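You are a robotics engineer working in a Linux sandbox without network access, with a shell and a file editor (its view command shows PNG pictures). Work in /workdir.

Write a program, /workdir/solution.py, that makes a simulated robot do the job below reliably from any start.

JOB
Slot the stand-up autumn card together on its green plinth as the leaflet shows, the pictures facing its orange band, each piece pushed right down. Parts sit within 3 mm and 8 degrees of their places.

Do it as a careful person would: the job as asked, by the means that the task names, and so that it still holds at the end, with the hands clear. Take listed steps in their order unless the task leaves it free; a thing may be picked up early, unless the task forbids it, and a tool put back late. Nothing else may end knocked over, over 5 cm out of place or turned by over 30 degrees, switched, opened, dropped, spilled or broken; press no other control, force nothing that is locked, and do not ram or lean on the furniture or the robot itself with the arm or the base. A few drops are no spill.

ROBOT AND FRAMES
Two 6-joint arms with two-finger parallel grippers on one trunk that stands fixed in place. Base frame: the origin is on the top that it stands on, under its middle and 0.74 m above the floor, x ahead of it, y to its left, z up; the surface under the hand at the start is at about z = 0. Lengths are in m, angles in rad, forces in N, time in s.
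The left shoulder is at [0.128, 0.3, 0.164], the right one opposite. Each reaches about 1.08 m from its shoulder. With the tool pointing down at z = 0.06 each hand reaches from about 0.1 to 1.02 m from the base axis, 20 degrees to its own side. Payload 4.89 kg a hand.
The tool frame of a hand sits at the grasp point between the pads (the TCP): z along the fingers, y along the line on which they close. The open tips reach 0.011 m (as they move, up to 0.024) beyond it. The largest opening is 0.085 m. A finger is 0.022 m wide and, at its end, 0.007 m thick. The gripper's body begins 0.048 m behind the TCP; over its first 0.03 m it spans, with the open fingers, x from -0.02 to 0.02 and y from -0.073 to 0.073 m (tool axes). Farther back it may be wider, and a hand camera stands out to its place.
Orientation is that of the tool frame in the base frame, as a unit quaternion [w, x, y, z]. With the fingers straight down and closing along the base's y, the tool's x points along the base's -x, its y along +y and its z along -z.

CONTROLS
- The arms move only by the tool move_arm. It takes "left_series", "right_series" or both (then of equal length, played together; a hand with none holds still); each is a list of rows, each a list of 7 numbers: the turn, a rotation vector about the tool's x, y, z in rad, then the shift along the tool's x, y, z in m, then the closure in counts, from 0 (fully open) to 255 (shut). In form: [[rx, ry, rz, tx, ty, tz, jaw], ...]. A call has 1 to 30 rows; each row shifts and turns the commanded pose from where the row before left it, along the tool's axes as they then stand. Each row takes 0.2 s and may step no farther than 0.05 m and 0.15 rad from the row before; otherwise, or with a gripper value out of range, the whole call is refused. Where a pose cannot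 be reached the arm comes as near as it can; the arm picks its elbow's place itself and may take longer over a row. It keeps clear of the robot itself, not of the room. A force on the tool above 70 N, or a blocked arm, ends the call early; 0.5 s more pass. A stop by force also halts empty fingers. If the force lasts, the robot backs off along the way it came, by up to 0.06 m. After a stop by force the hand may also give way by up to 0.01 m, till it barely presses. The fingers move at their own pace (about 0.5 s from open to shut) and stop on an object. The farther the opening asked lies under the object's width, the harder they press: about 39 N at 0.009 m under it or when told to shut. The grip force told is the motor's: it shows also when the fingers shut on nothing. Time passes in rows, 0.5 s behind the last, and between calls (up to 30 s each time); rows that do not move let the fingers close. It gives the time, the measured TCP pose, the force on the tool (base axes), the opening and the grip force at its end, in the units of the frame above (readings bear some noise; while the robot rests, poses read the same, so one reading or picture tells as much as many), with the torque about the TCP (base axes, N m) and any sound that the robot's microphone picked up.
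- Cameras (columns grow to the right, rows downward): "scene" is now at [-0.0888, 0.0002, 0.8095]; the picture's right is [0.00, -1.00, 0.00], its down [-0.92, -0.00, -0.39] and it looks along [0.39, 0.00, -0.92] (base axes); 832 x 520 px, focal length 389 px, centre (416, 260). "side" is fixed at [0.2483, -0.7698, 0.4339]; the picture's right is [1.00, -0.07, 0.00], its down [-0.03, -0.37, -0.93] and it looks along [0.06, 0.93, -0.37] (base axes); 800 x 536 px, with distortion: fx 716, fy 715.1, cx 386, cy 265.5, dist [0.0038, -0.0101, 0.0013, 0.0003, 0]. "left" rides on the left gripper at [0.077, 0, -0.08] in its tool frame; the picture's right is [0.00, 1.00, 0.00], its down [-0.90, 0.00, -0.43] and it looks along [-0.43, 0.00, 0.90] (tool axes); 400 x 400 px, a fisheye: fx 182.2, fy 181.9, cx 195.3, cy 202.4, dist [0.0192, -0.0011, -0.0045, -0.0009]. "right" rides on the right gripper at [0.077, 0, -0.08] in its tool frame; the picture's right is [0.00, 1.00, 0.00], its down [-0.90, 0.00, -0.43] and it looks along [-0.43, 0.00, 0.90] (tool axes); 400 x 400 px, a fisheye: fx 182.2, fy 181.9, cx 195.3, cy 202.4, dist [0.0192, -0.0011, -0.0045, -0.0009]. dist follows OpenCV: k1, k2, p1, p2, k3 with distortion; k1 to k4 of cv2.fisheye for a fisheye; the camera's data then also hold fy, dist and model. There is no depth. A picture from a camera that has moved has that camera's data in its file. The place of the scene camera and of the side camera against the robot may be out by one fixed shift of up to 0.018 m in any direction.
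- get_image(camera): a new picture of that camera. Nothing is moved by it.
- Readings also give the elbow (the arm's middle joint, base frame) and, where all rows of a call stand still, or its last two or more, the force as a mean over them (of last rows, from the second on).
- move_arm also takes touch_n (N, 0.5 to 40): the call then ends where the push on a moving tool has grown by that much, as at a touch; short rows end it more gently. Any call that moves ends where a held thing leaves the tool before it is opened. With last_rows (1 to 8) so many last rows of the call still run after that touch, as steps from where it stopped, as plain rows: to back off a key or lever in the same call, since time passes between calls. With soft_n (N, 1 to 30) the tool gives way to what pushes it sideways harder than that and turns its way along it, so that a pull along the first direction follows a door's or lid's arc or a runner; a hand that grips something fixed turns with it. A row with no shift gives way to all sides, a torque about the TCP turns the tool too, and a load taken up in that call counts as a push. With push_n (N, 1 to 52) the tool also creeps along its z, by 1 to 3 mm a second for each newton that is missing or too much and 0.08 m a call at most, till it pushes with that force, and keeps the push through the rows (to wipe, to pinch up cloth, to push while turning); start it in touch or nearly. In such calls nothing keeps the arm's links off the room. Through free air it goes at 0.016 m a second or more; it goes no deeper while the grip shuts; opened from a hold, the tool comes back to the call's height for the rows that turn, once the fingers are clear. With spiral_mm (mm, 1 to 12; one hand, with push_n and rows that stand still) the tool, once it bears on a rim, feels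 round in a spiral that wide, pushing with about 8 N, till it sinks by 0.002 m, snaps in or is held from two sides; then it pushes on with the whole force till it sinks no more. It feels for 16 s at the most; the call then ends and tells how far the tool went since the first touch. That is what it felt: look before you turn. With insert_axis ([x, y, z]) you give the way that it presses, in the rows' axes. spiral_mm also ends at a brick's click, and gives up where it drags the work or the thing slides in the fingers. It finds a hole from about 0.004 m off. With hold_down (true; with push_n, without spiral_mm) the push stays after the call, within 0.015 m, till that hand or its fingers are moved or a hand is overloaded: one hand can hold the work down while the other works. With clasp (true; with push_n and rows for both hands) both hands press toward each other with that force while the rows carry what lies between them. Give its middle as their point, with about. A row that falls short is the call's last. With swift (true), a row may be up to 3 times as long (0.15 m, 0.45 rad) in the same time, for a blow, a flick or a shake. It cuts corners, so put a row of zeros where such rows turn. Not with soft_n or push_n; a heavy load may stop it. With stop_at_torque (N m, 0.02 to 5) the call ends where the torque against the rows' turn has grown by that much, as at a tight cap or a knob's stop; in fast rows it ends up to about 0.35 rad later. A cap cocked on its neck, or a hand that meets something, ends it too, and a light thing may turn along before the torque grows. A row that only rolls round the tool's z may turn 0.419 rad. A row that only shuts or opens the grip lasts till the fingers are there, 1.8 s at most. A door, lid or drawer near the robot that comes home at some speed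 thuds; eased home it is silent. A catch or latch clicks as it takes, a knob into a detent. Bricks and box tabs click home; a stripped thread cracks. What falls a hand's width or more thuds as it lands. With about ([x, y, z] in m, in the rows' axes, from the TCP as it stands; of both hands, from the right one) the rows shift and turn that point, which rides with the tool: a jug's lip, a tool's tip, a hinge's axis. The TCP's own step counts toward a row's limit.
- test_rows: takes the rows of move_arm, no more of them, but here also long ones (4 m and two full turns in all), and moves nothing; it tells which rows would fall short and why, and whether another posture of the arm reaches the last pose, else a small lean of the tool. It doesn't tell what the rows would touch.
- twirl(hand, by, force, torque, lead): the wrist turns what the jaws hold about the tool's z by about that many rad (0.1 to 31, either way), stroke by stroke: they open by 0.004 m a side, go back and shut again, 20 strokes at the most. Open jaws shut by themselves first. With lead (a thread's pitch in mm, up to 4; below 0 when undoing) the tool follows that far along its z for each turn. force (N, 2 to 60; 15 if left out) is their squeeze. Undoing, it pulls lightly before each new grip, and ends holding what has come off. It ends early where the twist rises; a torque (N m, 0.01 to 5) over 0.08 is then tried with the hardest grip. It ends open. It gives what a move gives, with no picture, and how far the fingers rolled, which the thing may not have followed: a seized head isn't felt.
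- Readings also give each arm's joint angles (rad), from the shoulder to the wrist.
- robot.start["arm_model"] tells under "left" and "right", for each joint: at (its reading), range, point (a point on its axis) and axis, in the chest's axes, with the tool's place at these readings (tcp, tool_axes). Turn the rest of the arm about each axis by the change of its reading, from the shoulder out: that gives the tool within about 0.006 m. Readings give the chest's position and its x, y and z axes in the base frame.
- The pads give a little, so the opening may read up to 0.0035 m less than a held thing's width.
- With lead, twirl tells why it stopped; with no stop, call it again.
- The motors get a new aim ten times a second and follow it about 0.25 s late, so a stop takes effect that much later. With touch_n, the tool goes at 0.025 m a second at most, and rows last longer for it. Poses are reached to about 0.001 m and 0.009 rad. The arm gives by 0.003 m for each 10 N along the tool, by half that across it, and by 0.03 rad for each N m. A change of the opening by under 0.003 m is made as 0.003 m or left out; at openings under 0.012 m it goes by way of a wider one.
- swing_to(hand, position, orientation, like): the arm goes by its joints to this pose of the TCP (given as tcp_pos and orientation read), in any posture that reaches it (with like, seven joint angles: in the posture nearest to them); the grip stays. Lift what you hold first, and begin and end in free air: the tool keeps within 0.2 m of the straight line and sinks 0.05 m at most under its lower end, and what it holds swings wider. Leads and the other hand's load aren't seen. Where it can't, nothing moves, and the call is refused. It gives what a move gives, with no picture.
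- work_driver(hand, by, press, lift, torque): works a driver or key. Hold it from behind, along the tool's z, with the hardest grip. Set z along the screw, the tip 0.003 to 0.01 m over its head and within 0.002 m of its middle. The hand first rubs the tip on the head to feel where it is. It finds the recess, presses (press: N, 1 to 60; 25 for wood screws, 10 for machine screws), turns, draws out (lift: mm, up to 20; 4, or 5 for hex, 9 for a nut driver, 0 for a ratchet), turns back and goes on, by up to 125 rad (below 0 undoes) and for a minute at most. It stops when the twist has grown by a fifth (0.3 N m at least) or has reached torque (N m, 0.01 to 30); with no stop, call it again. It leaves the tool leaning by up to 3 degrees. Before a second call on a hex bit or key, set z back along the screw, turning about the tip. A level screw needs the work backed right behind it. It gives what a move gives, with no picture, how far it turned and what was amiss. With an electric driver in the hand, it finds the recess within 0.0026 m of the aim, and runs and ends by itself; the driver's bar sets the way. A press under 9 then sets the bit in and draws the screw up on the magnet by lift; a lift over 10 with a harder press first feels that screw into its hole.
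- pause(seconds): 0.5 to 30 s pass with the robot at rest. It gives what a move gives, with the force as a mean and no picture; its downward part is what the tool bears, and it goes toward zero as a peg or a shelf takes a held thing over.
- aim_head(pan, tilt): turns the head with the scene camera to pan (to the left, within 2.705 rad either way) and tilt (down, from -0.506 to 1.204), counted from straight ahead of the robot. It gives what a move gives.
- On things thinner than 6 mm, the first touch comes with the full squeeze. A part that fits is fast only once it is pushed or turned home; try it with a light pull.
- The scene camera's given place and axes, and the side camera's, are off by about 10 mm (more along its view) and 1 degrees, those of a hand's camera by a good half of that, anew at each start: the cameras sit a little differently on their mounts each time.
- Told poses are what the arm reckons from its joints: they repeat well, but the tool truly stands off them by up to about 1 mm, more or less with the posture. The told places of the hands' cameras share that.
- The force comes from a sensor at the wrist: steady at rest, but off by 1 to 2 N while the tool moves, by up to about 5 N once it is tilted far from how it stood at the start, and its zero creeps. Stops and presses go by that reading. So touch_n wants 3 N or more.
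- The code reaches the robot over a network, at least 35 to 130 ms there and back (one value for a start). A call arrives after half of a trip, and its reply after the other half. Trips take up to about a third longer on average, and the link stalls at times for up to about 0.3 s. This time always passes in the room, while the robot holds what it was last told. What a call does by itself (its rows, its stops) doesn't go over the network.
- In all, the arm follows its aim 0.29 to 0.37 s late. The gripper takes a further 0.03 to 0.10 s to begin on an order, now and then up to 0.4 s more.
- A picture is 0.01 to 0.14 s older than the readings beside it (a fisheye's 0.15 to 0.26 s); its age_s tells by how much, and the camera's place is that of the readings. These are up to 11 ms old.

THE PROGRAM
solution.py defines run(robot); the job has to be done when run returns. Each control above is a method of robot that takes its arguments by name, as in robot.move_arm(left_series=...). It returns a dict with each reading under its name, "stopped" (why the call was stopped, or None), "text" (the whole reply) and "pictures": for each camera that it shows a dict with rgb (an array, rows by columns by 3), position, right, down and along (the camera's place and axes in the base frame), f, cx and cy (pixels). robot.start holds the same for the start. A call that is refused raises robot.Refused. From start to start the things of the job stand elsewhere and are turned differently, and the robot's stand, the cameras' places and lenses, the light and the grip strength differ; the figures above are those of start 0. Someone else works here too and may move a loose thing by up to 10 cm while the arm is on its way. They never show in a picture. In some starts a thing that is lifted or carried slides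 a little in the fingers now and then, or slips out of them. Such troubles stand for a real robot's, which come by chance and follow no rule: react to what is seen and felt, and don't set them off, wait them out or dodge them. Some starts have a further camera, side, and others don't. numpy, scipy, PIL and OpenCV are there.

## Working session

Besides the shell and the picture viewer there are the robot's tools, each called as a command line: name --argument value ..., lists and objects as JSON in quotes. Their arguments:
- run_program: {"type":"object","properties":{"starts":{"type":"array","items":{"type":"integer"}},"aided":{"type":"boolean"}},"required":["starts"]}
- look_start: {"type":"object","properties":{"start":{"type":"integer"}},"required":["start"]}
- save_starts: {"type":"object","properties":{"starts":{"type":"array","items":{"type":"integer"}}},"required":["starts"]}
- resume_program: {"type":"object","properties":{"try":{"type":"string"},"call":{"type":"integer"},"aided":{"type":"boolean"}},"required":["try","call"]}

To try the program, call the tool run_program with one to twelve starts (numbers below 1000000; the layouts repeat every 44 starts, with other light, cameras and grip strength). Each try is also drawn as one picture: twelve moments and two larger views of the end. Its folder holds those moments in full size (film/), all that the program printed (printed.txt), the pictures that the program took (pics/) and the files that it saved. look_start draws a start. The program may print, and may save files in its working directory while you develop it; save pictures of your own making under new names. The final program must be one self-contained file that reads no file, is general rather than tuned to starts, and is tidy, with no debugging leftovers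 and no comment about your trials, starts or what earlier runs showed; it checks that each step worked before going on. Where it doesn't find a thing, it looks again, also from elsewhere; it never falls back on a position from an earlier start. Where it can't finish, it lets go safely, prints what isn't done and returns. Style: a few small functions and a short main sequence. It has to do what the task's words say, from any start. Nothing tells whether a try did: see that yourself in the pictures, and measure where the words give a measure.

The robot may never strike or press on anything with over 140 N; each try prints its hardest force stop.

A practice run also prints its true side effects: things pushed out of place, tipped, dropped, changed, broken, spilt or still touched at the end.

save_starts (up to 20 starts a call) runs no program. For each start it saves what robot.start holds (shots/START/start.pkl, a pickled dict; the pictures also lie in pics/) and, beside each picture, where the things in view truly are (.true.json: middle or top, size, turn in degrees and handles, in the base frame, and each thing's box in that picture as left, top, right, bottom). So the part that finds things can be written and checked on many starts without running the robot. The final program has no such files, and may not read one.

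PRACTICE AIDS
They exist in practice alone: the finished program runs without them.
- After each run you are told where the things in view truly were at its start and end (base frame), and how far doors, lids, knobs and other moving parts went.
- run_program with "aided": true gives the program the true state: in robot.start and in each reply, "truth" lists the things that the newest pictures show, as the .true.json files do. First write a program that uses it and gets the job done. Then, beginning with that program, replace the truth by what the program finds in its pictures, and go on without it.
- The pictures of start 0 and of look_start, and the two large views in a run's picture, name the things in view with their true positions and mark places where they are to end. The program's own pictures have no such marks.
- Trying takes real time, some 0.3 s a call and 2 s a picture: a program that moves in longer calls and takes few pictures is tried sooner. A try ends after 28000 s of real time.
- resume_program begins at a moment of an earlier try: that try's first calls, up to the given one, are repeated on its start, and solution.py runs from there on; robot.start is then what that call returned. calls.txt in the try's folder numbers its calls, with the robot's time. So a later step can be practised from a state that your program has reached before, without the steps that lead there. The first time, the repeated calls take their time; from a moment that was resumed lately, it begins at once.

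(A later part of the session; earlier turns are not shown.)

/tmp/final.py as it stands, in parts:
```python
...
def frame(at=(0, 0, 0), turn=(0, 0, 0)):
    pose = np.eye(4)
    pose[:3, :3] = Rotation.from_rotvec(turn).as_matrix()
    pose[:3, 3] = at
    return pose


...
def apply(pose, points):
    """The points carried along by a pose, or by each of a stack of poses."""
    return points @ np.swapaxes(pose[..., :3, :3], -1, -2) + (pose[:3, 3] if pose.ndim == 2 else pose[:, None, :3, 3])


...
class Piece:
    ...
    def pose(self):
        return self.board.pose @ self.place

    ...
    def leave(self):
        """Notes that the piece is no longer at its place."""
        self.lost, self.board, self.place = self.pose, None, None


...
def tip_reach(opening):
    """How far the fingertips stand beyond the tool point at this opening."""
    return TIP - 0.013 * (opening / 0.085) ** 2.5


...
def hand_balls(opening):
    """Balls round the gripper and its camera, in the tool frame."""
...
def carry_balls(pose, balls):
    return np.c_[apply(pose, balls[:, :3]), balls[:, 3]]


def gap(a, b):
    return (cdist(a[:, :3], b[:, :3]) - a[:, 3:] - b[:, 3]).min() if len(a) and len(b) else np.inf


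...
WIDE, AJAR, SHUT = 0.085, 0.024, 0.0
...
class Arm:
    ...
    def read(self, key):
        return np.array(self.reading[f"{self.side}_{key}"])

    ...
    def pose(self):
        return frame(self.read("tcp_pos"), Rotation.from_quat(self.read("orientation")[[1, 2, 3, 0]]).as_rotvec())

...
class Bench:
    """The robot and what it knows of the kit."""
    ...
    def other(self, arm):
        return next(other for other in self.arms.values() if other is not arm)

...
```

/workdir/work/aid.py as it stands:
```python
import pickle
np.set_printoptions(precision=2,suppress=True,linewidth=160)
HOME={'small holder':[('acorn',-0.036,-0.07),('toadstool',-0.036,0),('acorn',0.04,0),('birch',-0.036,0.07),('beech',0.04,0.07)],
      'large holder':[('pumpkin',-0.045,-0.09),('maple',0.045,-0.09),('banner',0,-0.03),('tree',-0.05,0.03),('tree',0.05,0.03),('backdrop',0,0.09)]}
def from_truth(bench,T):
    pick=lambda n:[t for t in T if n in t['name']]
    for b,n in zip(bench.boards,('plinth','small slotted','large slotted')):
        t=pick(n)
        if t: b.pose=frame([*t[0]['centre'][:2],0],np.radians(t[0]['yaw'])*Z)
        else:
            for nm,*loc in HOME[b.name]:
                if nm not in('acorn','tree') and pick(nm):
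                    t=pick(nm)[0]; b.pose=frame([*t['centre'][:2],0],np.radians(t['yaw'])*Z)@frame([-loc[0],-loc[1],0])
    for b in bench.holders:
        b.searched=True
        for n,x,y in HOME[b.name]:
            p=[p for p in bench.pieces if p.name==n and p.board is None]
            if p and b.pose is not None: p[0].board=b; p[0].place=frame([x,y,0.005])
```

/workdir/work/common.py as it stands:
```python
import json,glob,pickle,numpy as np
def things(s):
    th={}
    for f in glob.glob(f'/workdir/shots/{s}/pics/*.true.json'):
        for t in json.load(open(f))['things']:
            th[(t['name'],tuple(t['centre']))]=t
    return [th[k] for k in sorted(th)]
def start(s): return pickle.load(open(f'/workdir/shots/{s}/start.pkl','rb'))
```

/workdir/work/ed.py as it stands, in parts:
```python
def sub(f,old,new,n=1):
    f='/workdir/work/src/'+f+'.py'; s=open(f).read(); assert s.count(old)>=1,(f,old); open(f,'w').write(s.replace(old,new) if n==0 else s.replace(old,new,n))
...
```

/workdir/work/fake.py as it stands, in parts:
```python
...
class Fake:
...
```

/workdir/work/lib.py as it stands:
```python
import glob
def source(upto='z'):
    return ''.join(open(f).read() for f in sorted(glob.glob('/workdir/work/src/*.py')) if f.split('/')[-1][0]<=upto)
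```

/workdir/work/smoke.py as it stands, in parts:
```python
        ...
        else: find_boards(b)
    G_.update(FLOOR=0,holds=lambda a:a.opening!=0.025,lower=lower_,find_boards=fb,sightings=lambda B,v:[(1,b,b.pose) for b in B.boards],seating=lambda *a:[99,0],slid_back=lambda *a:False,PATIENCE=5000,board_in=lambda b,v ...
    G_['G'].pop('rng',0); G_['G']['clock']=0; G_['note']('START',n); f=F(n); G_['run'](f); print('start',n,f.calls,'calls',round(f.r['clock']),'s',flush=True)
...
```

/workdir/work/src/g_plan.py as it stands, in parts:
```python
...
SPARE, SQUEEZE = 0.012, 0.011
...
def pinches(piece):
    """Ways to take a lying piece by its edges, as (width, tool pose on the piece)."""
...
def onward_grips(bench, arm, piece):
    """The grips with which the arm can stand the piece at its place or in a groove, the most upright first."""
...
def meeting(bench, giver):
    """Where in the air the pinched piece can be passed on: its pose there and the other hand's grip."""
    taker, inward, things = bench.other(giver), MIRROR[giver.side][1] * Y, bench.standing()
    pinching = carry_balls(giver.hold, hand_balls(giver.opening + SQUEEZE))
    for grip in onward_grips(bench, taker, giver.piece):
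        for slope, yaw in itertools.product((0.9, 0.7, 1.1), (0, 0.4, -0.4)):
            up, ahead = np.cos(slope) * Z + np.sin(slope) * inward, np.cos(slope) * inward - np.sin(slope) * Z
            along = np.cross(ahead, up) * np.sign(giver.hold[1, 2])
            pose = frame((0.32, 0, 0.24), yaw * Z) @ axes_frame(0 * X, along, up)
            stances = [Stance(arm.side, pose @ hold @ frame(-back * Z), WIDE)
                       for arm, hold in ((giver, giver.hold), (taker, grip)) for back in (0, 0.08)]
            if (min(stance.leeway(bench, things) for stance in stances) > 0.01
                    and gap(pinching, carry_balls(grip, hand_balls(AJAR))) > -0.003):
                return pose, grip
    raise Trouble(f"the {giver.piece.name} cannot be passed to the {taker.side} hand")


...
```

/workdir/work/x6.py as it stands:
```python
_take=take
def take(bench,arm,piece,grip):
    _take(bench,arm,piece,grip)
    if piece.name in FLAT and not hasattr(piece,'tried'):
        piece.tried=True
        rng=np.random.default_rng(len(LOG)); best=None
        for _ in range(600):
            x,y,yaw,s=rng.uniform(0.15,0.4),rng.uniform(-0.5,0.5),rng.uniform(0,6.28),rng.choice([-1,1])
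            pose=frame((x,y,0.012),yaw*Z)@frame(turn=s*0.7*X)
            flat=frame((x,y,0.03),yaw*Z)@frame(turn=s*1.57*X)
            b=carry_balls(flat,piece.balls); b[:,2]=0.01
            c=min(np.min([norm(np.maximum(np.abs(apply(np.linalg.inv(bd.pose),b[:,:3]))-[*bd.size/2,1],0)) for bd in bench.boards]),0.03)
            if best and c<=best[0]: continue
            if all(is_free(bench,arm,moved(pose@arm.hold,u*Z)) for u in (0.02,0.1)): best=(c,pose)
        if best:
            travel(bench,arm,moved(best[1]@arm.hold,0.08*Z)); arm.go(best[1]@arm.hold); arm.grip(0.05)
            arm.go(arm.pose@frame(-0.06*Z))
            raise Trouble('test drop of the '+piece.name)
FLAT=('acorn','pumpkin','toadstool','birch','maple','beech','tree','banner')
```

```bash
cd /workdir/work; cat > t37.py <<'E'
import sys; sys.path.insert(0,'/workdir/work')
from fake import *
from lib import source
G_={}; exec(source('z'),G_); exec(open('/workdir/work/aid.py').read(),G_); globals().update({k:v for k,v in G_.items() if k[0]!='_'}); G_['note']=lambda *a:None
n=int(sys.argv[1]); b=Bench(Fake(n)); from_truth(b,things(n))
for a in b.arms.values(): a.calibrated=True
seen=set()
for p in b.pieces:
    if p.name in seen or p.name=='backdrop': continue
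    seen.add(p.name); bd,pl=p.board,p.place; p.leave()
    for side in ('right',):
        giver=b.arms[side]; taker=b.other(giver)
        grips=list(onward_grips(b,taker,p))[:6]
        for width,grip in list(pinches(p))[:1]+list(pinches(p))[4:5]:
            for ang,back in ((0,0),(0.3,0.3),(0.45,0.45),(0.45,0.3),(0.45,0.2)):
                tip=tip_reach(width)*Z; axis=-Y*np.sign(apply(np.linalg.inv(grip),p.centre)[0])
                rocked=lambda angle,turn: frame(tip-(0.001+0.014*np.sin(angle))*Z,turn*axis)@frame(-tip)
                hold=grip@(np.linalg.inv(rocked(ang,back))@rocked(ang,ang)) if 0 else np.linalg.inv(rocked(ang,ang-back)@np.linalg.inv(grip))@rocked(ang,ang)
                giver.piece,giver.hold,giver.opening=p,hold,width-SQUEEZE
                pin=carry_balls(hold,hand_balls(width))
                gaps=[gap(pin,carry_balls(g,hand_balls(AJAR)))*1e3 for g in grips]
                try: pose,g=meeting(b,giver); r='ok %s'%np.round(pose[:3,2],2)
                except Trouble: r='FAIL'
                print(p.name,round(width*1e3),ang,back,'toolz',np.round(hold[:3,2],2),'at',np.round(hold[:3,3]*1e3),'gaps',np.round(gaps,1),r)
        giver.piece=None
    p.board,p.place=bd,pl
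E
time python t37.py 26
```

```text
acorn 25 0 0 toolz [0. 1. 0.] at [ -0. -22.  31.] gaps [-3.5 -3.5 -6.1 -6.1 -8.4 -8.4] FAIL
acorn 25 0.3 0.3 toolz [0.   0.96 0.3 ] at [ -0. -21.  24.] gaps [-1.3 -1.3 -3.2 -3.2 -5.8 -5.8] ok [0.   0.78 0.62]
acorn 25 0.45 0.45 toolz [0.   0.9  0.43] at [ -0. -20.  21.] gaps [-1.3 -1.3 -2.  -2.  -3.6 -3.6] ok [0.   0.78 0.62]
acorn 25 0.45 0.3 toolz [0.   0.96 0.3 ] at [ -0. -21.  24.] gaps [-1.3 -1.3 -3.2 -3.2 -5.8 -5.8] ok [0.   0.78 0.62]
acorn 25 0.45 0.2 toolz [0.   0.98 0.2 ] at [ -0. -21.  26.] gaps [-1.8 -1.8 -4.4 -4.4 -7.  -7. ] ok [0.   0.78 0.62]
pumpkin 46 0 0 toolz [0. 1. 0.] at [  0. -20.  34.] gaps [9.1 6.5 6.5 4.  4.  1.7] ok [0.   0.78 0.62]
pumpkin 46 0.3 0.3 toolz [0.   0.96 0.3 ] at [  0. -19.  27.] gaps [9.8 8.5 8.5 5.9 5.9 3.3] ok [0.   0.78 0.62]
pumpkin 46 0.45 0.45 toolz [0.   0.9  0.43] at [  0. -18.  24.] gaps [10.1  9.2  9.2  7.3  7.3  4.6] ok [0.   0.78 0.62]
pumpkin 46 0.45 0.3 toolz [0.   0.96 0.3 ] at [  0. -19.  27.] gaps [9.8 8.5 8.5 5.9 5.9 3.3] ok [0.   0.78 0.62]
pumpkin 46 0.45 0.2 toolz [0.   0.98 0.2 ] at [  0. -19.  29.] gaps [9.8 7.7 7.7 5.1 5.1 2.6] ok [0.   0.78 0.62]
toadstool 39 0 0 toolz [0. 1. 0.] at [  0. -21.  33.] gaps [6.  3.4 3.4 3.4 3.4 0.9] ok [0.   0.78 0.62]
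toadstool 39 0.3 0.3 toolz [0.   0.96 0.3 ] at [  0. -20.  27.] gaps [6.6 5.7 5.7 5.7 5.7 3. ] ok [0.   0.78 0.62]
toadstool 39 0.45 0.45 toolz [0.   0.9  0.43] at [  0. -18.  24.] gaps [6.9 6.  6.  6.  6.  4.6] ok [0.   0.78 0.62]
toadstool 39 0.45 0.3 toolz [0.   0.96 0.3 ] at [  0. -20.  27.] gaps [6.6 5.7 5.7 5.7 5.7 3. ] ok [0.   0.78 0.62]
toadstool 39 0.45 0.2 toolz [0.   0.98 0.2 ] at [  0. -20.  29.] gaps [6.5 4.8 4.8 4.8 4.8 2.1] ok [0.   0.78 0.62]
birch 48 0 0 toolz [0. 1. 0.] at [ -0. -19.  52.] gaps [12.1 12.1 11.1 11.3 11.3 11.1] ok [0.   0.78 0.62]
birch 48 0.3 0.3 toolz [0.   0.96 0.3 ] at [ -0. -18.  46.] gaps [14.  14.  12.9 13.1 13.1 12.9] ok [0.   0.78 0.62]
birch 48 0.45 0.45 toolz [0.   0.9  0.43] at [ -0. -17.  43.] gaps [15.  15.  14.  14.2 14.2 14. ] ok [0.   0.78 0.62]
birch 48 0.45 0.3 toolz [0.   0.96 0.3 ] at [ -0. -18.  46.] gaps [14.  14.  12.9 13.1 13.1 12.9] ok [0.   0.78 0.62]
birch 48 0.45 0.2 toolz [0.   0.98 0.2 ] at [ -0. -19.  48.] gaps [13.2 13.2 12.1 12.4 12.4 12.1] ok [0.   0.78 0.62]
maple 56 0 0 toolz [0. 1. 0.] at [  0. -18.  49.] gaps [15.3 15.3 14.5 14.4 14.4 14.5] ok [0.   0.78 0.62]
maple 56 0.3 0.3 toolz [0.   0.96 0.3 ] at [  0. -17.  44.] gaps [16.7 16.7 15.8 15.7 15.7 15.8] ok [0.   0.78 0.62]
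maple 56 0.45 0.45 toolz [0.   0.9  0.43] at [  0. -16.  41.] gaps [17.7 17.7 16.7 16.6 16.6 16.7] ok [0.   0.78 0.62]
maple 56 0.45 0.3 toolz [0.   0.96 0.3 ] at [  0. -17.  44.] gaps [16.7 16.7 15.8 15.7 15.7 15.8] ok [0.   0.78 0.62]
maple 56 0.45 0.2 toolz [0.   0.98 0.2 ] at [  0. -18.  46.] gaps [16.2 16.2 15.2 15.1 15.1 15.2] ok [0.   0.78 0.62]
beech 35 0 0 toolz [0. 1. 0.] at [ -0. -21.  54.] gaps [6.3 5.2 5.3 4.3 4.4 4.4] ok [0.   0.78 0.62]
beech 35 0.3 0.3 toolz [0.   0.96 0.3 ] at [ -0. -20.  47.] gaps [8.9 7.8 7.8 6.6 6.7 6.7] ok [0.   0.78 0.62]
beech 35 0.45 0.45 toolz [0.   0.9  0.43] at [ -0. -19.  44.] gaps [10.3  9.3  9.3  8.2  8.3  8.3] ok [0.   0.78 0.62]
beech 35 0.45 0.3 toolz [0.   0.96 0.3 ] at [ -0. -20.  47.] gaps [8.9 7.8 7.8 6.6 6.7 6.7] ok [0.   0.78 0.62]
beech 35 0.45 0.2 toolz [0.   0.98 0.2 ] at [ -0. -21.  49.] gaps [7.9 6.8 6.9 5.7 5.8 5.8] ok [0.   0.78 0.62]
tree 61 0 0 toolz [0. 1. 0.] at [ -5. -17.  74.] gaps [18.8 18.8 17.6 20.  20.  17.6] ok [0.   0.78 0.62]
tree 61 0.3 0.3 toolz [0.   0.96 0.3 ] at [ -5. -16.  69.] gaps [22.  22.  20.9 23.2 23.2 20.9] ok [0.   0.78 0.62]
tree 61 0.45 0.45 toolz [0.   0.9  0.43] at [ -5. -15.  66.] gaps [22.6 22.6 21.4 23.7 23.7 21.4] ok [0.   0.78 0.62]
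tree 61 0.45 0.3 toolz [0.   0.96 0.3 ] at [ -5. -16.  69.] gaps [22.  22.  20.9 23.2 23.2 20.9] ok [0.   0.78 0.62]
tree 61 0.45 0.2 toolz [0.   0.98 0.2 ] at [ -5. -16.  71.] gaps [21.  21.  19.8 22.2 22.2 19.8] ok [0.   0.78 0.62]
banner 30 0 0 toolz [0. 1. 0.] at [-55. -22.  15.] gaps [26.6 31.2 22.1 33.7 15.9 35.4] ok [0.   0.78 0.62]
banner 30 0.3 0.3 toolz [-0.3   0.96  0.  ] at [-48. -21.  15.] gaps [16.1 21.1  9.  24.7  2.2 27.3] ok [0.   0.78 0.62]
banner 30 0.45 0.45 toolz [-0.43  0.9   0.  ] at [-45. -19.  15.] gaps [ 8.3 14.3  2.  18.3 -3.5 21.4] ok [0.   0.78 0.62]
banner 30 0.45 0.3 toolz [-0.3   0.96  0.  ] at [-48. -21.  15.] gaps [16.1 21.1  9.  24.7  2.2 27.3] ok [0.   0.78 0.62]
banner 30 0.45 0.2 toolz [-0.2   0.98  0.  ] at [-50. -21.  15.] gaps [20.7 25.2 13.9 27.7  6.6 30.2] ok [0.   0.78 0.62]
banner 30 0 0 toolz [0. 1. 0.] at [ 55. -22.  15.] gaps [26.6 22.1 31.2 15.9 33.7  7.9] ok [0.   0.78 0.62]
banner 30 0.3 0.3 toolz [0.3  0.96 0.  ] at [ 48. -21.  15.] gaps [16.1  9.  21.1  2.2 24.7 -3.7] ok [0.   0.78 0.62]
banner 30 0.45 0.45 toolz [0.43 0.9  0.  ] at [ 45. -19.  15.] gaps [ 8.3  2.  14.3 -3.5 18.3 -7.6] ok [0.   0.78 0.62]
banner 30 0.45 0.3 toolz [0.3  0.96 0.  ] at [ 48. -21.  15.] gaps [16.1  9.  21.1  2.2 24.7 -3.7] ok [0.   0.78 0.62]
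banner 30 0.45 0.2 toolz [0.2  0.98 0.  ] at [ 50. -21.  15.] gaps [20.7 13.9 25.2  6.6 27.7 -0.2] ok [0.   0.78 0.62]
real	0m37.105s
user	0m37.054s
sys	0m0.104s
```

```bash
cd /workdir/work; python - <<'E'
from ed import *
sub('g_plan',"hand_balls(AJAR))) > -0.003):","hand_balls(AJAR))) > -0.005):")
E
sed -i 's/PATIENCE=5000/PATIENCE=2500/' smoke.py
(EXTRA=x6.py timeout 400 python smoke.py 26 > /tmp/s26.out 2>&1 &) ; EXTRA=x6.py timeout 400 python smoke.py 41 > /tmp/s41.out 2>&1; sleep 20; tail -5 /tmp/s26.out /tmp/s41.out; head -50 /tmp/smoke26.txt /tmp/smoke41.txt; cat x9.py; cat src/e_see.py src/f_find.py
```

```text
==> /tmp/smoke26.txt <==
   0.0 START 26
  54.8 SLIDE 5.00 [40.  0.  0.]
 412.1 END 292 11
   0.0 START 29
 409.9 END 281 11
   0.0 START 36
 397.2 END 276 11

==> /tmp/smoke41.txt <==
   0.0 START 41
  89.1 TROUBLE 67 the acorn cannot be passed to the left hand
 108.1 TROUBLE 82 the acorn cannot be passed to the left hand
 127.1 TROUBLE 97 the acorn cannot be passed to the left hand
 146.1 TROUBLE 112 the acorn cannot be passed to the left hand
 165.1 TROUBLE 127 the acorn cannot be passed to the left hand
 184.1 TROUBLE 142 the acorn cannot be passed to the left hand
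 203.1 TROUBLE 157 the acorn cannot be passed to the left hand
 222.1 TROUBLE 172 the acorn cannot be passed to the left hand
 241.1 TROUBLE 187 the acorn cannot be passed to the left hand
 260.1 TROUBLE 202 the acorn cannot be passed to the left hand
 279.1 TROUBLE 217 the acorn cannot be passed to the left hand
 298.1 TROUBLE 232 the acorn cannot be passed to the left hand
 317.1 TROUBLE 247 the acorn cannot be passed to the left hand
 336.1 TROUBLE 262 the acorn cannot be passed to the left hand
 355.1 TROUBLE 277 the acorn cannot be passed to the left hand
 374.1 TROUBLE 292 the acorn cannot be passed to the left hand
 392.9 TROUBLE 307 the acorn cannot be passed to the left hand
 411.9 TROUBLE 322 the acorn cannot be passed to the left hand
 430.9 TROUBLE 337 the acorn cannot be passed to the left hand
 449.9 TROUBLE 352 the acorn cannot be passed to the left hand
 468.9 TROUBLE 367 the acorn cannot be passed to the left hand
 487.9 TROUBLE 382 the acorn cannot be passed to the left hand
 506.9 TROUBLE 397 the acorn cannot be passed to the left hand
 525.9 TROUBLE 412 the acorn cannot be passed to the left hand
 544.9 TROUBLE 427 the acorn cannot be passed to the left hand
 563.9 TROUBLE 442 the acorn cannot be passed to the left hand
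 582.9 TROUBLE 457 the acorn cannot be passed to the left hand
 601.7 TROUBLE 472 the acorn cannot be passed to the left hand
 620.7 TROUBLE 487 the acorn cannot be passed to the left hand
 639.7 TROUBLE 502 the acorn cannot be passed to the left hand
 658.7 TROUBLE 517 the acorn cannot be passed to the left hand
 677.7 TROUBLE 532 the acorn cannot be passed to the left hand
 696.7 TROUBLE 547 the acorn cannot be passed to the left hand
 715.7 TROUBLE 562 the acorn cannot be passed to the left hand
 734.7 TROUBLE 577 the acorn cannot be passed to the left hand
 753.7 TROUBLE 592 the acorn cannot be passed to the left hand
 772.7 TROUBLE 607 the acorn cannot be passed to the left hand
 791.5 TROUBLE 622 the acorn cannot be passed to the left hand
 810.3 TROUBLE 637 the acorn cannot be passed to the left hand
 829.1 TROUBLE 652 the acorn cannot be passed to the left hand
 848.1 TROUBLE 667 the acorn cannot be passed to the left hand
 867.1 TROUBLE 682 the acorn cannot be passed to the left hand
 886.1 TROUBLE 697 the acorn cannot be passed to the left hand
 905.1 TROUBLE 712 the acorn cannot be passed to the left hand
 924.1 TROUBLE 727 the acorn cannot be passed to the left hand
 943.1 TROUBLE 742 the acorn cannot be passed to the left hand
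 962.1 TROUBLE 757 the acorn cannot be passed to the left hand
 981.1 TROUBLE 772 the acorn cannot be passed to the left hand
1000.1 TROUBLE 787 the acorn cannot be passed to the left hand
def truth_pose(arm,piece,old,quiet=False):
    t=[t for t in arm.robot.get_image(camera=arm.side)['truth'] if piece.name in t['name'] and t['size'][1]<0.005 and t['centre'][1]>0.15]
    if not t: note('   no truth'); return old
    t=t[0]; c=np.insert((piece.outline.min(0)+piece.outline.max(0))/2,1,0)
    x=np.array([np.cos(np.radians(t['yaw'])),np.sin(np.radians(t['yaw'])),0]); x*=np.sign(x@old[:3,0])
    y=np.sign(old[2,1])*Z
    note('   truth',t['centre'],t['yaw'],t['tilt'],t['foot_top_z'])
    return axes_frame([*t['centre'][:2],t['foot_top_z'][0]+0.0015],x,np.cross(x,y))@frame(-c)
def state(arm,tool): return '%.1f>%.1f F%.1f fz%.1f d%.1f'%(arm.opening*1e3,arm.read('grip_width')*1e3,arm.read('gripper_force'),arm.read('contact_force')[2],between(tool,arm.pose)[1][2]*1e3)
def row(arm,dz,n=3):
    arm.reading=arm.robot.move_arm(**{arm.side+'_series':[[0]*5+[dz*(k==0),int(round(255*(1-arm.opening/WIDE)))] for k in range(n)]})
def run(robot):
    robot,b,arm=restore(robot,'028_start41',385)
    piece=[p for p in b.pieces if p.board is None][0]
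    z=unit(np.array([54.6,11.9,0])); pose=axes_frame([0.3516,0.3002,0.0165],np.cross(-Z,z),z)
    arm=b.arms['left']; first=True
    try:
      for squeeze,comp,ang in ((0.011,1,0.5),(0.011,1,0.35),(0.011,1,0.5),(0.011,1,0.35),(0.011,1,0.6)):
        pose=truth_pose(arm,piece,pose); piece.board,piece.place=b.table,pose
        room,arm,width,grip=best_pinch(b,[arm],piece,pose)
        arm.opening,tool=width+SPARE,pose@grip
        if first: travel(b,arm,tool@frame(-0.04*Z),tool)
        else: arm.go(tool@frame(-0.01*Z))
        first=False
        arm.feel(tool@frame(0.006*Z),4,0.003); note('VARIANT',squeeze*1e3,comp,state(arm,tool))
        for o in np.linspace(width+SPARE,width-squeeze,int((SPARE+squeeze)/0.0035)+1)[1:]:
            dz=comp*(tip_reach(max(arm.opening,width))-tip_reach(max(o,width)))*0.8; arm.opening=o
            row(arm,dz,2)
        note('   ',state(arm,tool))
        H=lambda: arm.read('gripper_force')>3
        base=arm.pose; tip=apply(base,np.array([0,0,tip_reach(width)])); axis=-pose[:3,0]*np.sign(np.cross(-pose[:3,0],-pose[:3,2])[2]*-1)
        def at(a,up): return frame(tip+up*Z,a*axis)@frame(-tip)@base
        arm.play([at(a,0.001+0.014*np.sin(a)+0.006*min(1,a/0.15)) for a in np.linspace(0,ang,12)[1:]]); note('   tipped',ang,state(arm,tool),arm.read('contact_force'))
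        truth_pose(arm,piece,pose); p0=arm.pose
        if H(): arm.play(line_to(arm.pose,moved(arm.pose,0.02*Z),0.01)); note('   up',state(arm,tool))
        if H(): truth_pose(arm,piece,pose); arm.reading=robot.pause(seconds=25); note('   20s',state(arm,tool))
        if H():
            p=arm.pose
            for k in range(3): arm.play(line_to(arm.pose,moved(p,0.04*Z),0.04)); arm.play(line_to(arm.pose,p,0.04))
            note('   shaken',state(arm,tool)); truth_pose(arm,piece,pose)
        if H(): arm.play(line_to(arm.pose,p0,0.005))
        arm.grip(width+SPARE); arm.go(base@frame(-0.06*Z))
    except Exception: note(traceback.format_exc())


# ---------------------------------------------------------------- seeing

class View:
    """A picture from a hand's camera, with the pose that the tool had."""

    def __init__(self, arm, picture):
        self.arm, self.lens, self.tool = arm, picture, frame(arm.read("tcp_pos"))
        self.tool[:3, :3] = np.stack([picture[key] for key in ("right", "down", "along")], 1) @ LENS[:3, :3].T
        self.hand = carry_balls(self.tool, np.vstack([hand_balls(arm.opening), arm.load]))
        self.hand = self.hand[np.linalg.norm(self.hand[:, :3] - self.pose[:3, 3], axis=1) > 0.05]
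        self.shade = np.log(picture["rgb"].astype(np.float32) + 25)
        self.slopes = [cv2.Sobel(self.shade, -1, *order, scale=1 / 8) for order in ((1, 0), (0, 1))]

    @property
    def pose(self):
        return self.tool @ LENS @ self.arm.mount

    def pixels(self, points):
        pose, lens = self.pose, self.lens
        local = (points - pose[:3, 3]) @ pose[:3, :3]
        aside = norm(local[..., :2]) + 1e-12
        angle = np.arctan2(aside, local[..., 2])
        scale = angle / aside * np.polyval([*lens["dist"][::-1], 1], angle ** 2)
        return local[..., :2] * scale[..., None] * [lens["f"], lens["fy"]] + [lens["cx"], lens["cy"]]

    def sample(self, pixels, image=None):
        pixels = pixels.astype(np.float32)
        return cv2.remap(self.shade if image is None else image, pixels, None, cv2.INTER_CUBIC,
                         borderMode=cv2.BORDER_REPLICATE)

    def depths(self, things):
        """For each pixel, how far off the nearest ball of the hand and the things is; 0 outside the lens's circle."""
        height, width = self.shade.shape[:2]
        depths = cv2.circle(np.zeros((height, width), np.float32), (width // 2, height // 2), int(0.48 * height), 9, -1)
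        balls = np.vstack([self.hand, things])
        away, pixels = norm(balls[:, :3] - self.pose[:3, 3]), self.pixels(balls[:, :3])
        for k in np.argsort(-away):
            radius = (balls[k, 3] + 0.002) / away[k] * self.lens["f"]
            cv2.circle(depths, np.round(pixels[k]).astype(int), round(radius), float(away[k]), -1)
        return depths

    def sees(self, points, depths):
        """Which of these rows of points are in the picture with nothing before them."""
        nearest = cv2.remap(depths, self.pixels(points).astype(np.float32), None, cv2.INTER_NEAREST)
        return norm(points - self.pose[:3, 3]) < nearest - 0.002


class Sight:
    """A view of the bench as it stands, but for one piece. Poses that are matched in it count from its base."""

    def __init__(self, bench, view, but=None, base=np.eye(4)):
        self.view, self.base, self.ground, self.depths = view, base, bench.ground, view.depths(bench.standing(but))

    def shows(self, points, margin=0):
        return self.view.sees(points, self.depths) & (points[..., 2] > self.ground(points) + margin)


def look(arm):
    arm.reading = arm.robot.pause(seconds=0.5)
    return View(arm, arm.robot.get_image(camera=arm.side)["pictures"][arm.side])


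EDGE, FALL, DARK, LIGHT = range(4)


def board_marks(board, eye):
    """Rows of point, direction and kind along a board's slots and rims, for a camera at eye in its frame."""
    marks = []
    for x, y, length in board.slots:
        marks += [(x + t, y, board.top, *X, DARK) for t in np.linspace(-1, 1, int(length / 0.006) + 1) * (length / 2 - 0.004)]
        marks += [(x + end * length / 2, y, board.top, *-end * Y, FALL) for end in (-1, 1)] * 2
    for out, along in ((X, Y), (Y, -X), (-X, -Y), (-Y, X)):
        reach, half = np.abs([out[:2], along[:2]]) @ board.size / 2
        marks += [(*(out * reach + along * t + board.top * Z), *along, FALL if eye @ out > reach + 0.03 else EDGE)
                  for t in np.arange(0.005 - half, half, 0.007)]
    return np.array(marks)


def mark_pixels(view, pose, marks):
    """Where the marks fall in the picture, and the direction across each."""
    pixels = view.pixels(apply(pose, marks[:, :3]))
    along = unit(view.pixels(apply(pose, marks[:, :3] + 0.001 * marks[:, 3:6])) - pixels)
    return pixels, np.stack([-along[:, 1], along[:, 0]], 1)


def trace(view, pose, marks, reach):
    """Searches across each mark, reach pixels far. Returns the pixels found, the directions and their contrast."""
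    pixels, across = mark_pixels(view, pose, marks)
    steps = np.arange(-reach - 5, reach + 5.1, 0.25)
    slope = gaussian_filter1d(view.sample(pixels[:, None] + steps[:, None] * across[:, None]), 2, axis=1, order=1) * 4
    rise, index = slope.mean(2), np.arange(len(steps))
    half = 0.0017 * view.lens["f"] / np.linalg.norm(apply(pose, marks[:, :3]) - view.pose[:3, 3], axis=1)
    half = np.round(4 * np.clip(half, 1, 4)).astype(int)[:, None]
    before, after = (np.take_along_axis(rise, np.clip(index + side * half, 0, len(steps) - 1), 1) for side in (-1, 1))
    band = (after - before) / 2 - 0.2 * np.abs(after + before)
    scores = np.choose(marks[:, 6:].astype(int), [np.linalg.norm(slope, axis=2) / np.sqrt(3), -rise, band, -band])
    best = np.where(np.abs(steps) <= reach, scores, -1).argmax(1)
    low, top, high = (scores[np.arange(len(marks)), best + k] for k in (-1, 0, 1))
    offset = steps[best] + 0.25 * np.clip((high - low) / np.maximum(2 * (2 * top - low - high), 1e-6), -0.5, 0.5)
    return pixels + offset[:, None] * across, across, np.where(top >= np.maximum(low, high), top, 0)


def fit(sights, pose_of, start, spread, reaches):
    """Adjusts values, expected within a spread, till the marks of each (view, marks) lie on what the view shows.

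    pose_of(values, view) places the marks. Returns the values and the share of marks that were met in each view."""
    values, spread = np.array(start, float), np.array(spread)
    for reach in reaches:
        found = [trace(view, pose_of(values, view), marks, reach) for view, marks in sights]

        def misses(values):
            return [np.where(contrast > 0.025, np.sum(
                (view.pixels(apply(pose_of(values, view), marks[:, :3])) - pixels) * across, 1), 9)
                for (view, marks), (pixels, across, contrast) in zip(sights, found)]

        values = least_squares(lambda v: np.concatenate([*misses(v), 0.3 * (v - start) / spread]), values,
                               loss="cauchy", f_scale=reach / 5, x_scale=spread, max_nfev=12).x
    return values, [np.mean(np.abs(miss) < 0.6) for miss in misses(values)]


def on_table(values, view=None):
    return frame((values[0], values[1], 0), values[2] * Z)


def table_values(pose):
    return pose[0, 3], pose[1, 3], np.arctan2(pose[1, 0], pose[0, 0])


def board_sight(view, board, pose, things):
    marks = board_marks(board, apply(np.linalg.inv(pose), view.pose[:3, 3]))
    return view, marks[view.sees(apply(pose, marks[None, :, :3]), view.depths(things))[0]]


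def fit_board(view, board, pose, things, reaches=(4, 2, 1.5)):
    """The board's pose near a guess, and the share of its marks that the picture bears out."""
    sight = board_sight(view, board, pose, things)
    if len(sight[1]) < 30:
        return pose, 0.0
    values, (share,) = fit([sight], on_table, table_values(pose), (0.02, 0.02, 0.2), reaches)
    return on_table(values), share


def fit_mount(views, board, pose, things, reaches):
    """Like fit_board, with the camera's error on its mount unknown too. Returns pose, error and shares."""
    def seeming(values, view):
        return view.pose @ np.linalg.inv(view.pose @ frame(values[3:6], values[6:])) @ on_table(values)

    sights = [board_sight(view, board, pose, things) for view in views]
    if min(len(marks) for _, marks in sights) < 30:
        return pose, np.eye(4), [0.0]
    values, shares = fit(sights, seeming, [*table_values(pose), *np.zeros(6)], [0.03, 0.03, 0.3] + [0.006] * 3 + [0.012] * 3,
                         reaches)
    return on_table(values), frame(values[3:6], values[6:]), shares


CELL, CELLS = 0.002, 340


def from_above(view, height, cell=CELL):
    """The picture laid out on a level plane under the camera, and which of its cells are in view."""
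    side = (np.arange(CELLS) - CELLS // 2) * cell
    points = np.dstack([*np.meshgrid(side + view.pose[0, 3], side + view.pose[1, 3]), np.full((CELLS, CELLS), height)])
    return view.sample(view.pixels(points)), view.sees(points, view.depths(NOTHING))


def likeness(board, maps, flip):
    """For each cell, how well the board matches if it lies there along the rows."""
    def part(name, x, y, width, height):
        mean = cv2.blur(maps[name], (max(1, round(width / CELL)), max(1, round(height / CELL))))
        return np.roll(mean, (-round(flip * y / CELL), -round(flip * x / CELL)), (0, 1))
< truncated lines 276-288 >
...  layers = np.dstack([flat, valid * ((green > red) & (green > blue + 0.12)),
                        valid * ((red > green + 0.12) & (green > blue + 0.05)), valid]).astype(np.float32)
    best = [(0.0, None)] * len(boards)
    for yaw in np.radians(np.arange(0, 180, 2)):
        turn = cv2.getRotationMatrix2D((CELLS // 2, CELLS // 2), np.degrees(yaw), 1)
        shade, (green, wood, valid) = cv2.warpAffine(flat, turn, (CELLS, CELLS), borderMode=cv2.BORDER_REPLICATE), \
            cv2.split(cv2.warpAffine(layers[..., 3:], turn, (CELLS, CELLS)))
        maps = {"green": green, "wood": wood}
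        for name, axis, along in (("row", 0, (7, 1)), ("column", 1, (1, 7))):
            smooth = cv2.blur(shade, along)
            step = functools.reduce(np.maximum, cv2.split(np.abs(np.roll(smooth, 1, axis) - np.roll(smooth, -1, axis))))
            maps[name] = cv2.dilate(np.minimum(step / 0.3, 1) * valid, np.ones(along) [:3, :3])
        grey = cv2.blur(shade[..., 1], (5, 1))
        dip = np.minimum(np.roll(grey, 2, 0), np.roll(grey, -2, 0)) - grey
        maps["line"] = cv2.dilate(np.clip(dip / 0.25, 0, 1) * valid, np.ones((3, 1)))
        for k, board in enumerate(boards):
            for flip in (1, -1) if board.name == "plinth" else (1,):
                _, score, _, cell = cv2.minMaxLoc(likeness(board, maps, flip))
                if score > best[k][0]:
                    pose = on_table((*view.pose[:2, 3], yaw)) @ frame((*(np.array(cell) - CELLS // 2) * CELL, 0))
                    best[k] = (score, pose @ frame(turn=(flip < 0) * np.pi * Z))
    return best


def rim_match(sight, rim, poses):
    """For each pose of a piece, how much of its silhouette and white cut edge shows."""
    view, poses, outward = sight.view, sight.base @ poses, np.cross(Y, rim[:, 3:])
    turn, eye = np.swapaxes(poses[:, :3, :3], 1, 2), apply(np.linalg.inv(poses), view.pose[None, :3, 3])
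    points, level = apply(poses, rim[:, :3]), np.abs(poses[:, 2:3, 1])
    pixels = view.pixels(points)
    along, thick = (view.pixels(points + way @ turn) - pixels for way in (0.003 * rim[:, 3:], THICK / 2 * Y[None]))
    length = np.minimum(norm(along), 1.5) * sight.shows(points, THICK * (1 - 2 * level))
    along, cut_seen = unit(along), dot(eye - rim[:, :3], outward) > 0
    across = along[..., ::-1] * [-1, 1]
    silhouette = pixels + thick * np.sign(eye[..., 1:2]) * np.where(cut_seen, -1, 1)[..., None]
    slopes = np.stack([view.sample(silhouette, slope) for slope in view.slopes], -1)
    steep, slanted = (norm(dot(slopes, way[..., None, :])) for way in (across, along))
    aside = across * (np.abs(dot(thick, across))[..., None] + 1.4)
    left, middle, right = (view.sample(pixels + side * aside)[..., 2] for side in (-1, 0, 1))
    lit = cut_seen & ((outward @ turn)[..., 2] > 0.3) & (level < 0.5)
    contrast = np.where(lit, middle - np.maximum(left, right), steep - 0.7 * slanted)
    return dot(length, np.tanh(np.maximum(contrast, 0) / 0.1) - 0.3)


def face_match(sight, piece, poses):
    """For each pose of the piece, how well the colour of its face agrees."""
    view, poses = sight.view, sight.base @ poses
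    points = apply(poses, few(piece.face, 60))
    seen, eye = sight.shows(points, -0.001), view.pose[:3, 3] - points.mean(1)
    tints, weights = -np.diff(view.sample(view.pixels(points))), seen / (seen.sum(1)[:, None] + 1e-9)
    tint = np.sum(tints * weights[..., None], 1)
    spread = np.sqrt(dot(norm(tints - tint[:, None]) ** 2, weights))
    slant = dot(unit(eye), poses[:, :3, 1])
    due = np.where(slant[:, None] < 0, *piece.tints)
    wrong = np.hypot(norm(tint - due[:, :2]), 0.15 * np.log((spread + 0.04) / (due[:, 2] + 0.04)))
    area = seen.mean(1) * len(piece.face) * np.maximum(np.abs(slant) - 0.15, 0)
    return np.sqrt(area) * GRID * view.lens["f"] / norm(eye) * (0.6 - np.minimum(wrong * 3, 1.2))


def match(sights, piece, poses):
    """How well the piece matches at each of these poses."""
    return np.mean([rim_match(sight, piece.rim, poses) + face_match(sight, piece, poses) for sight in sights], 0)


# ---------------------------------------------------------------- finding the kit

SLANTS = (-0.54, -0.21, 0.21, 0.54)
SURVEY = (("right", -0.2), ("right", 0.0), ("left", 0.25), ("left", 0.55), ("left", 0.75), ("right", -0.45))


def visit(bench, arm, pose, *then):
    if bench.overdue:
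        raise Trouble("the job has taken too long")
    travel(bench, arm, pose, *then)
    return look(arm)


def first_free(bench, arm, poses):
    return next((pose for pose in poses if is_free(bench, arm, pose)), None)


def overlap(a, pose_a, b, pose_b, margin=-0.03):
    """Whether two boards at these poses, each larger by the margin, would share ground."""
    boxes = [(tuple(pose[:2, 3]), tuple(board.size + margin), np.degrees(table_values(pose)[2]))
             for board, pose in ((a, pose_a), (b, pose_b))]
    return cv2.rotatedRectangleIntersection(*boxes)[0] != cv2.INTERSECT_NONE


def sightings(bench, view):
    """Where the view shows each board, as (merit, board, pose). A holder stays turned the way it was."""
    for board, (score, pose) in zip(bench.boards, spot_boards(view, bench.boards)):
        if view.arm.calibrated:
            stayed, share = fit_board(view, board, board.pose, bench.standing())
            yield share - 0.5, board, stayed
            pose, share = refit(view, board, pose, NOTHING)
        else:
            pose, _, (share,) = fit_mount([view], board, pose, NOTHING, (4, 2, 1.5))
        if board.name != "plinth" and board.pose is not None and board.pose[:3, 0] @ pose[:3, 0] < 0:
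            pose = pose @ frame(turn=np.pi * Z)
        yield score * share, board, pose


def find_boards(bench):
    """Looks over the table from above till the plinth and both holders are found."""
    seen = []
    for count, (side, y) in enumerate(SURVEY, 1):
        arm = bench.arms[side]
        pose = first_free(bench, arm, [view_pose([x, y, z], 0) for x in (0.25, 0.32) for z in (0.34, 0.39)])
        if pose is not None:
            seen += sightings(bench, visit(bench, arm, pose))
        found, least = {}, 0.3 if count < len(SURVEY) else 0.2
        for merit, board, pose in sorted(seen, key=FIRST, reverse=True):
            taken = board in found or any(overlap(board, pose, *other) for other in found.items())
            if merit > least and not taken:
                found[board] = pose
        for board, pose in found.items():
            board.pose = pose
        if count >= 3 and len(found) == len(bench.boards):
            return
    raise Trouble("the plinth and its two holders were not all found")


def calibrate(bench, arm, board):
    """Finds how the camera sits on the hand, from views of a board with the hand turned, if it is in reach."""
    poses = [view_pose(board.pose[:3, 3] + 0.23 * Z, yaw) for yaw in np.arange(12) * np.pi / 6]
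    poses = sorted((pose for pose in poses if is_free(bench, arm, pose)), key=lambda pose: joints_for(arm.side, pose)[5])
    if arm.calibrated or len(poses) < 4:
        return
    shifts = np.array([[0, 0, 0], [0, 0.07, 0], [0.05, 0, -0.03], [0, -0.07, 0], [0, 0, 0]])
    poses = [first_free(bench, arm, [poses[round(k)] @ frame(shift * way) for way in (1, [1, -1, 1], 0)])
             for k, shift in zip(np.linspace(0, len(poses) - 1, 5), shifts)]
    views = [visit(bench, arm, pose, *poses) for pose in poses]
    pose, error, shares = fit_mount(views, board, board.pose, bench.standing(), (16, 10, 6, 3, 1.5, 1.5))
    note("  calibrated", arm.side, board.name, np.array(shares) * 100)
    if min(shares) < (0.7 if board is bench.plinth else 0.6):
        raise Trouble(f"the {arm.side} camera's views of the {board.name} do not agree")
    board.pose, arm.mount, arm.calibrated = pose, arm.mount @ error, True


def views_round(bench, centre, slants=SLANTS, heights=(0.24, 0.28), spin=0):
    """Views of a point on the table from before and behind it, each from the lowest height that is free.

    What counts as before moves on round the point by spin from view to view."""
    views, (x, y, yaw) = [], table_values(centre)
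    arms = sorted((arm for arm in bench.arms.values() if arm.calibrated), key=lambda arm: y * MIRROR[arm.side][1])
    for count, slant in enumerate(slants):
        front = on_table((x, y, yaw + count * spin))
        poses = [front @ view_pose([0, slant * z, z], k * np.pi / 4) for z in heights for k in (0, 4, 1, 3, 5, 7, 2, 6)]
        for arm in arms:
            pose = first_free(bench, arm, poses)
            if pose is not None:
                views.append(visit(bench, arm, pose))
                break
    if not views:
        raise Trouble("no hand can look at that spot")
    return views


def refit(view, board, pose, things):
    """Like fit_board, also from guesses along the board's slots."""
    best = fit_board(view, board, pose, things)
    for shift in (0, 0.015, -0.015, 0.03, -0.03):
        if best[1] < 0.8:
            best = max(best, fit_board(view, board, pose @ frame(shift * X), things, (12, 6, 3, 1.5)), key=lambda fit: fit[1])
    return best


def board_in(bench, view, board):
    """Updates the board's pose from the view and returns it."""
    if board is not bench.table:
        pose, share = refit(view, board, board.pose, bench.standing())
        if share < (0.55 if board.searched else 0.4):
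            raise Trouble(f"the {board.name} is not where it was")
        board.pose = pose
    return board.pose


def board_views(bench, board, centre, *how):
    """Views round a spot on a board, each with the pose that it shows the board at."""
    return [(view, board_in(bench, view, board)) for view in views_round(bench, centre, *how)]


def groove_places(board, piece, turn, step=0.002, margin=0.0):
    """The places, a step apart, at which the piece can stand in the board's slots, turned this way."""
    foot = piece.outline[piece.outline[:, 1] < 0.009, 0] * np.cos(turn)
    low, high = foot.min() - margin, foot.max() + margin
    return np.array([frame((x + shift, y, board.top - SLOT_DEPTH), turn * Z) for x, y, length in board.slots
                     for shift in np.arange(-length / 2 - low, length / 2 - high + 0.001, step)]).reshape(-1, 4, 4)


def locate(bench, piece, views, reach=0.006):
    """How far from its place the views (view, pose of its board) show the piece: shift along its foot, and lean."""
    steps = list(itertools.product(np.arange(-reach, reach + 1e-4, 0.0005), np.linspace(-0.07, 0.07, 15)))
    places = np.array([piece.place @ frame(x * X, lean * X) for x, lean in steps])
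    rim = piece.rim[piece.rim[:, 2] > piece.height - 0.001] if piece.name == "banner" else piece.rim
    scores = np.mean([rim_match(Sight(bench, view, piece, base), rim, places) for view, base in views], 0)
    return np.average(steps, 0, np.exp(2 * (scores - scores.max())))


def sort_out(bench, views):
    """Gives each missing piece the best free place in the grooves, from the views of each holder."""
    lost, finds = bench.missing, []
    for holder in views:
        sights, facings = [Sight(bench, view, None, base) for view, base in views[holder]], []
        for turn in (holder.facing,) if holder.searched else (0, np.pi):
            places = {piece: groove_places(holder, piece, turn) for piece in lost}
            scores = {piece: match(sights, piece, places[piece]) for piece in lost if len(places[piece])}
            facings.append((sum(score.max() for score in scores.values()), turn, places, scores))
        _, holder.facing, places, scores = max(facings, key=FIRST)
        finds += [(score, piece, holder, place) for piece in scores for score, place in zip(scores[piece], places[piece])]
    for holder in views:
        holder.searched = True
    for score, piece, holder, place in sorted(finds, key=lambda find: -find[0]):
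        if piece.board is None and score > 5 and gap(carry_balls(holder.pose @ place, piece.balls), bench.standing()) > 0:
            piece.board, piece.place = holder, place
    for piece in lost:
        if piece.board:
            piece.place = piece.place @ frame(locate(bench, piece, views[piece.board])[0] * X)


def search_holders(bench):
    """Finds the missing pieces that stand in the holders."""
    sort_out(bench, {holder: board_views(bench, holder, holder.pose) for holder in bench.holders})
    for piece in bench.missing:
        piece.lost = bench.plinth.pose


def seating(bench, piece, views, place):
    """How well the views of a board show the piece right down at this place, and how well standing on top of it."""
    sights = [Sight(bench, view, piece, base) for view, base in views]
    return [match(sights, piece, np.array([place @ frame((0, y, up), lean * X) for y in (-0.001, 0, 0.001)
                                           for lean in np.linspace(-0.07, 0.07, 9)])).max() for up in (0, SLOT_DEPTH)]


def check_card(bench):
    """Counts a piece as lost unless it is seen standing right down at its place."""
    pieces = [piece for piece in bench.pieces if piece.fitted]
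    if pieces:
        views = board_views(bench, bench.plinth, bench.plinth.pose, (-0.6, -0.3, 0.1, 0.45), (0.26, 0.3))
        for piece in pieces:
            down, on_top = seating(bench, piece, views, piece.goal)
            note("  check", piece.name, down, on_top)
            if down < max(4, 0.6 * on_top):
                piece.leave()


def look_again(bench, piece):
    """Finds from several views just where a piece stands. It counts as lost if they do not show it."""
    views = board_views(bench, piece.board, piece.pose)
    piece.place = piece.place @ frame(locate(bench, piece, views, 0.012)[0] * X)
    note("  again", piece.name, *seating(bench, piece, views, piece.place))
    if seating(bench, piece, views, piece.place)[0] < 4:
        piece.leave()
        raise Trouble(f"the {piece.name} is not where it was")


def slid_back(bench, piece):
    """Looks whether a piece has dropped into a slot right under the hand that it left. Returns whether it has."""
    for board in bench.boards:
        places = [piece.goal] if board is bench.plinth else [place for turn in (0, np.pi)
                                                             for place in groove_places(board, piece, turn, 0.001)]
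        places = [place for place in places
                  if distance(on_table(table_values(piece.lost)), on_table(table_values(board.pose @ place))) < 0.015]
        if places:
            views = board_views(bench, board, piece.lost)
            sights = [Sight(bench, view, piece, base) for view, base in views]
            place = places[match(sights, piece, np.array(places)).argmax()]
            down, on_top = seating(bench, piece, views, place)
            note("  back", piece.name, board.name, down, on_top, len(piece.rim))
            if down > max(0.15 * len(piece.rim), 1.5 * on_top):
                piece.board, piece.place = board, place
    return piece.board is not None

tail: option used in invalid context -- 5
```

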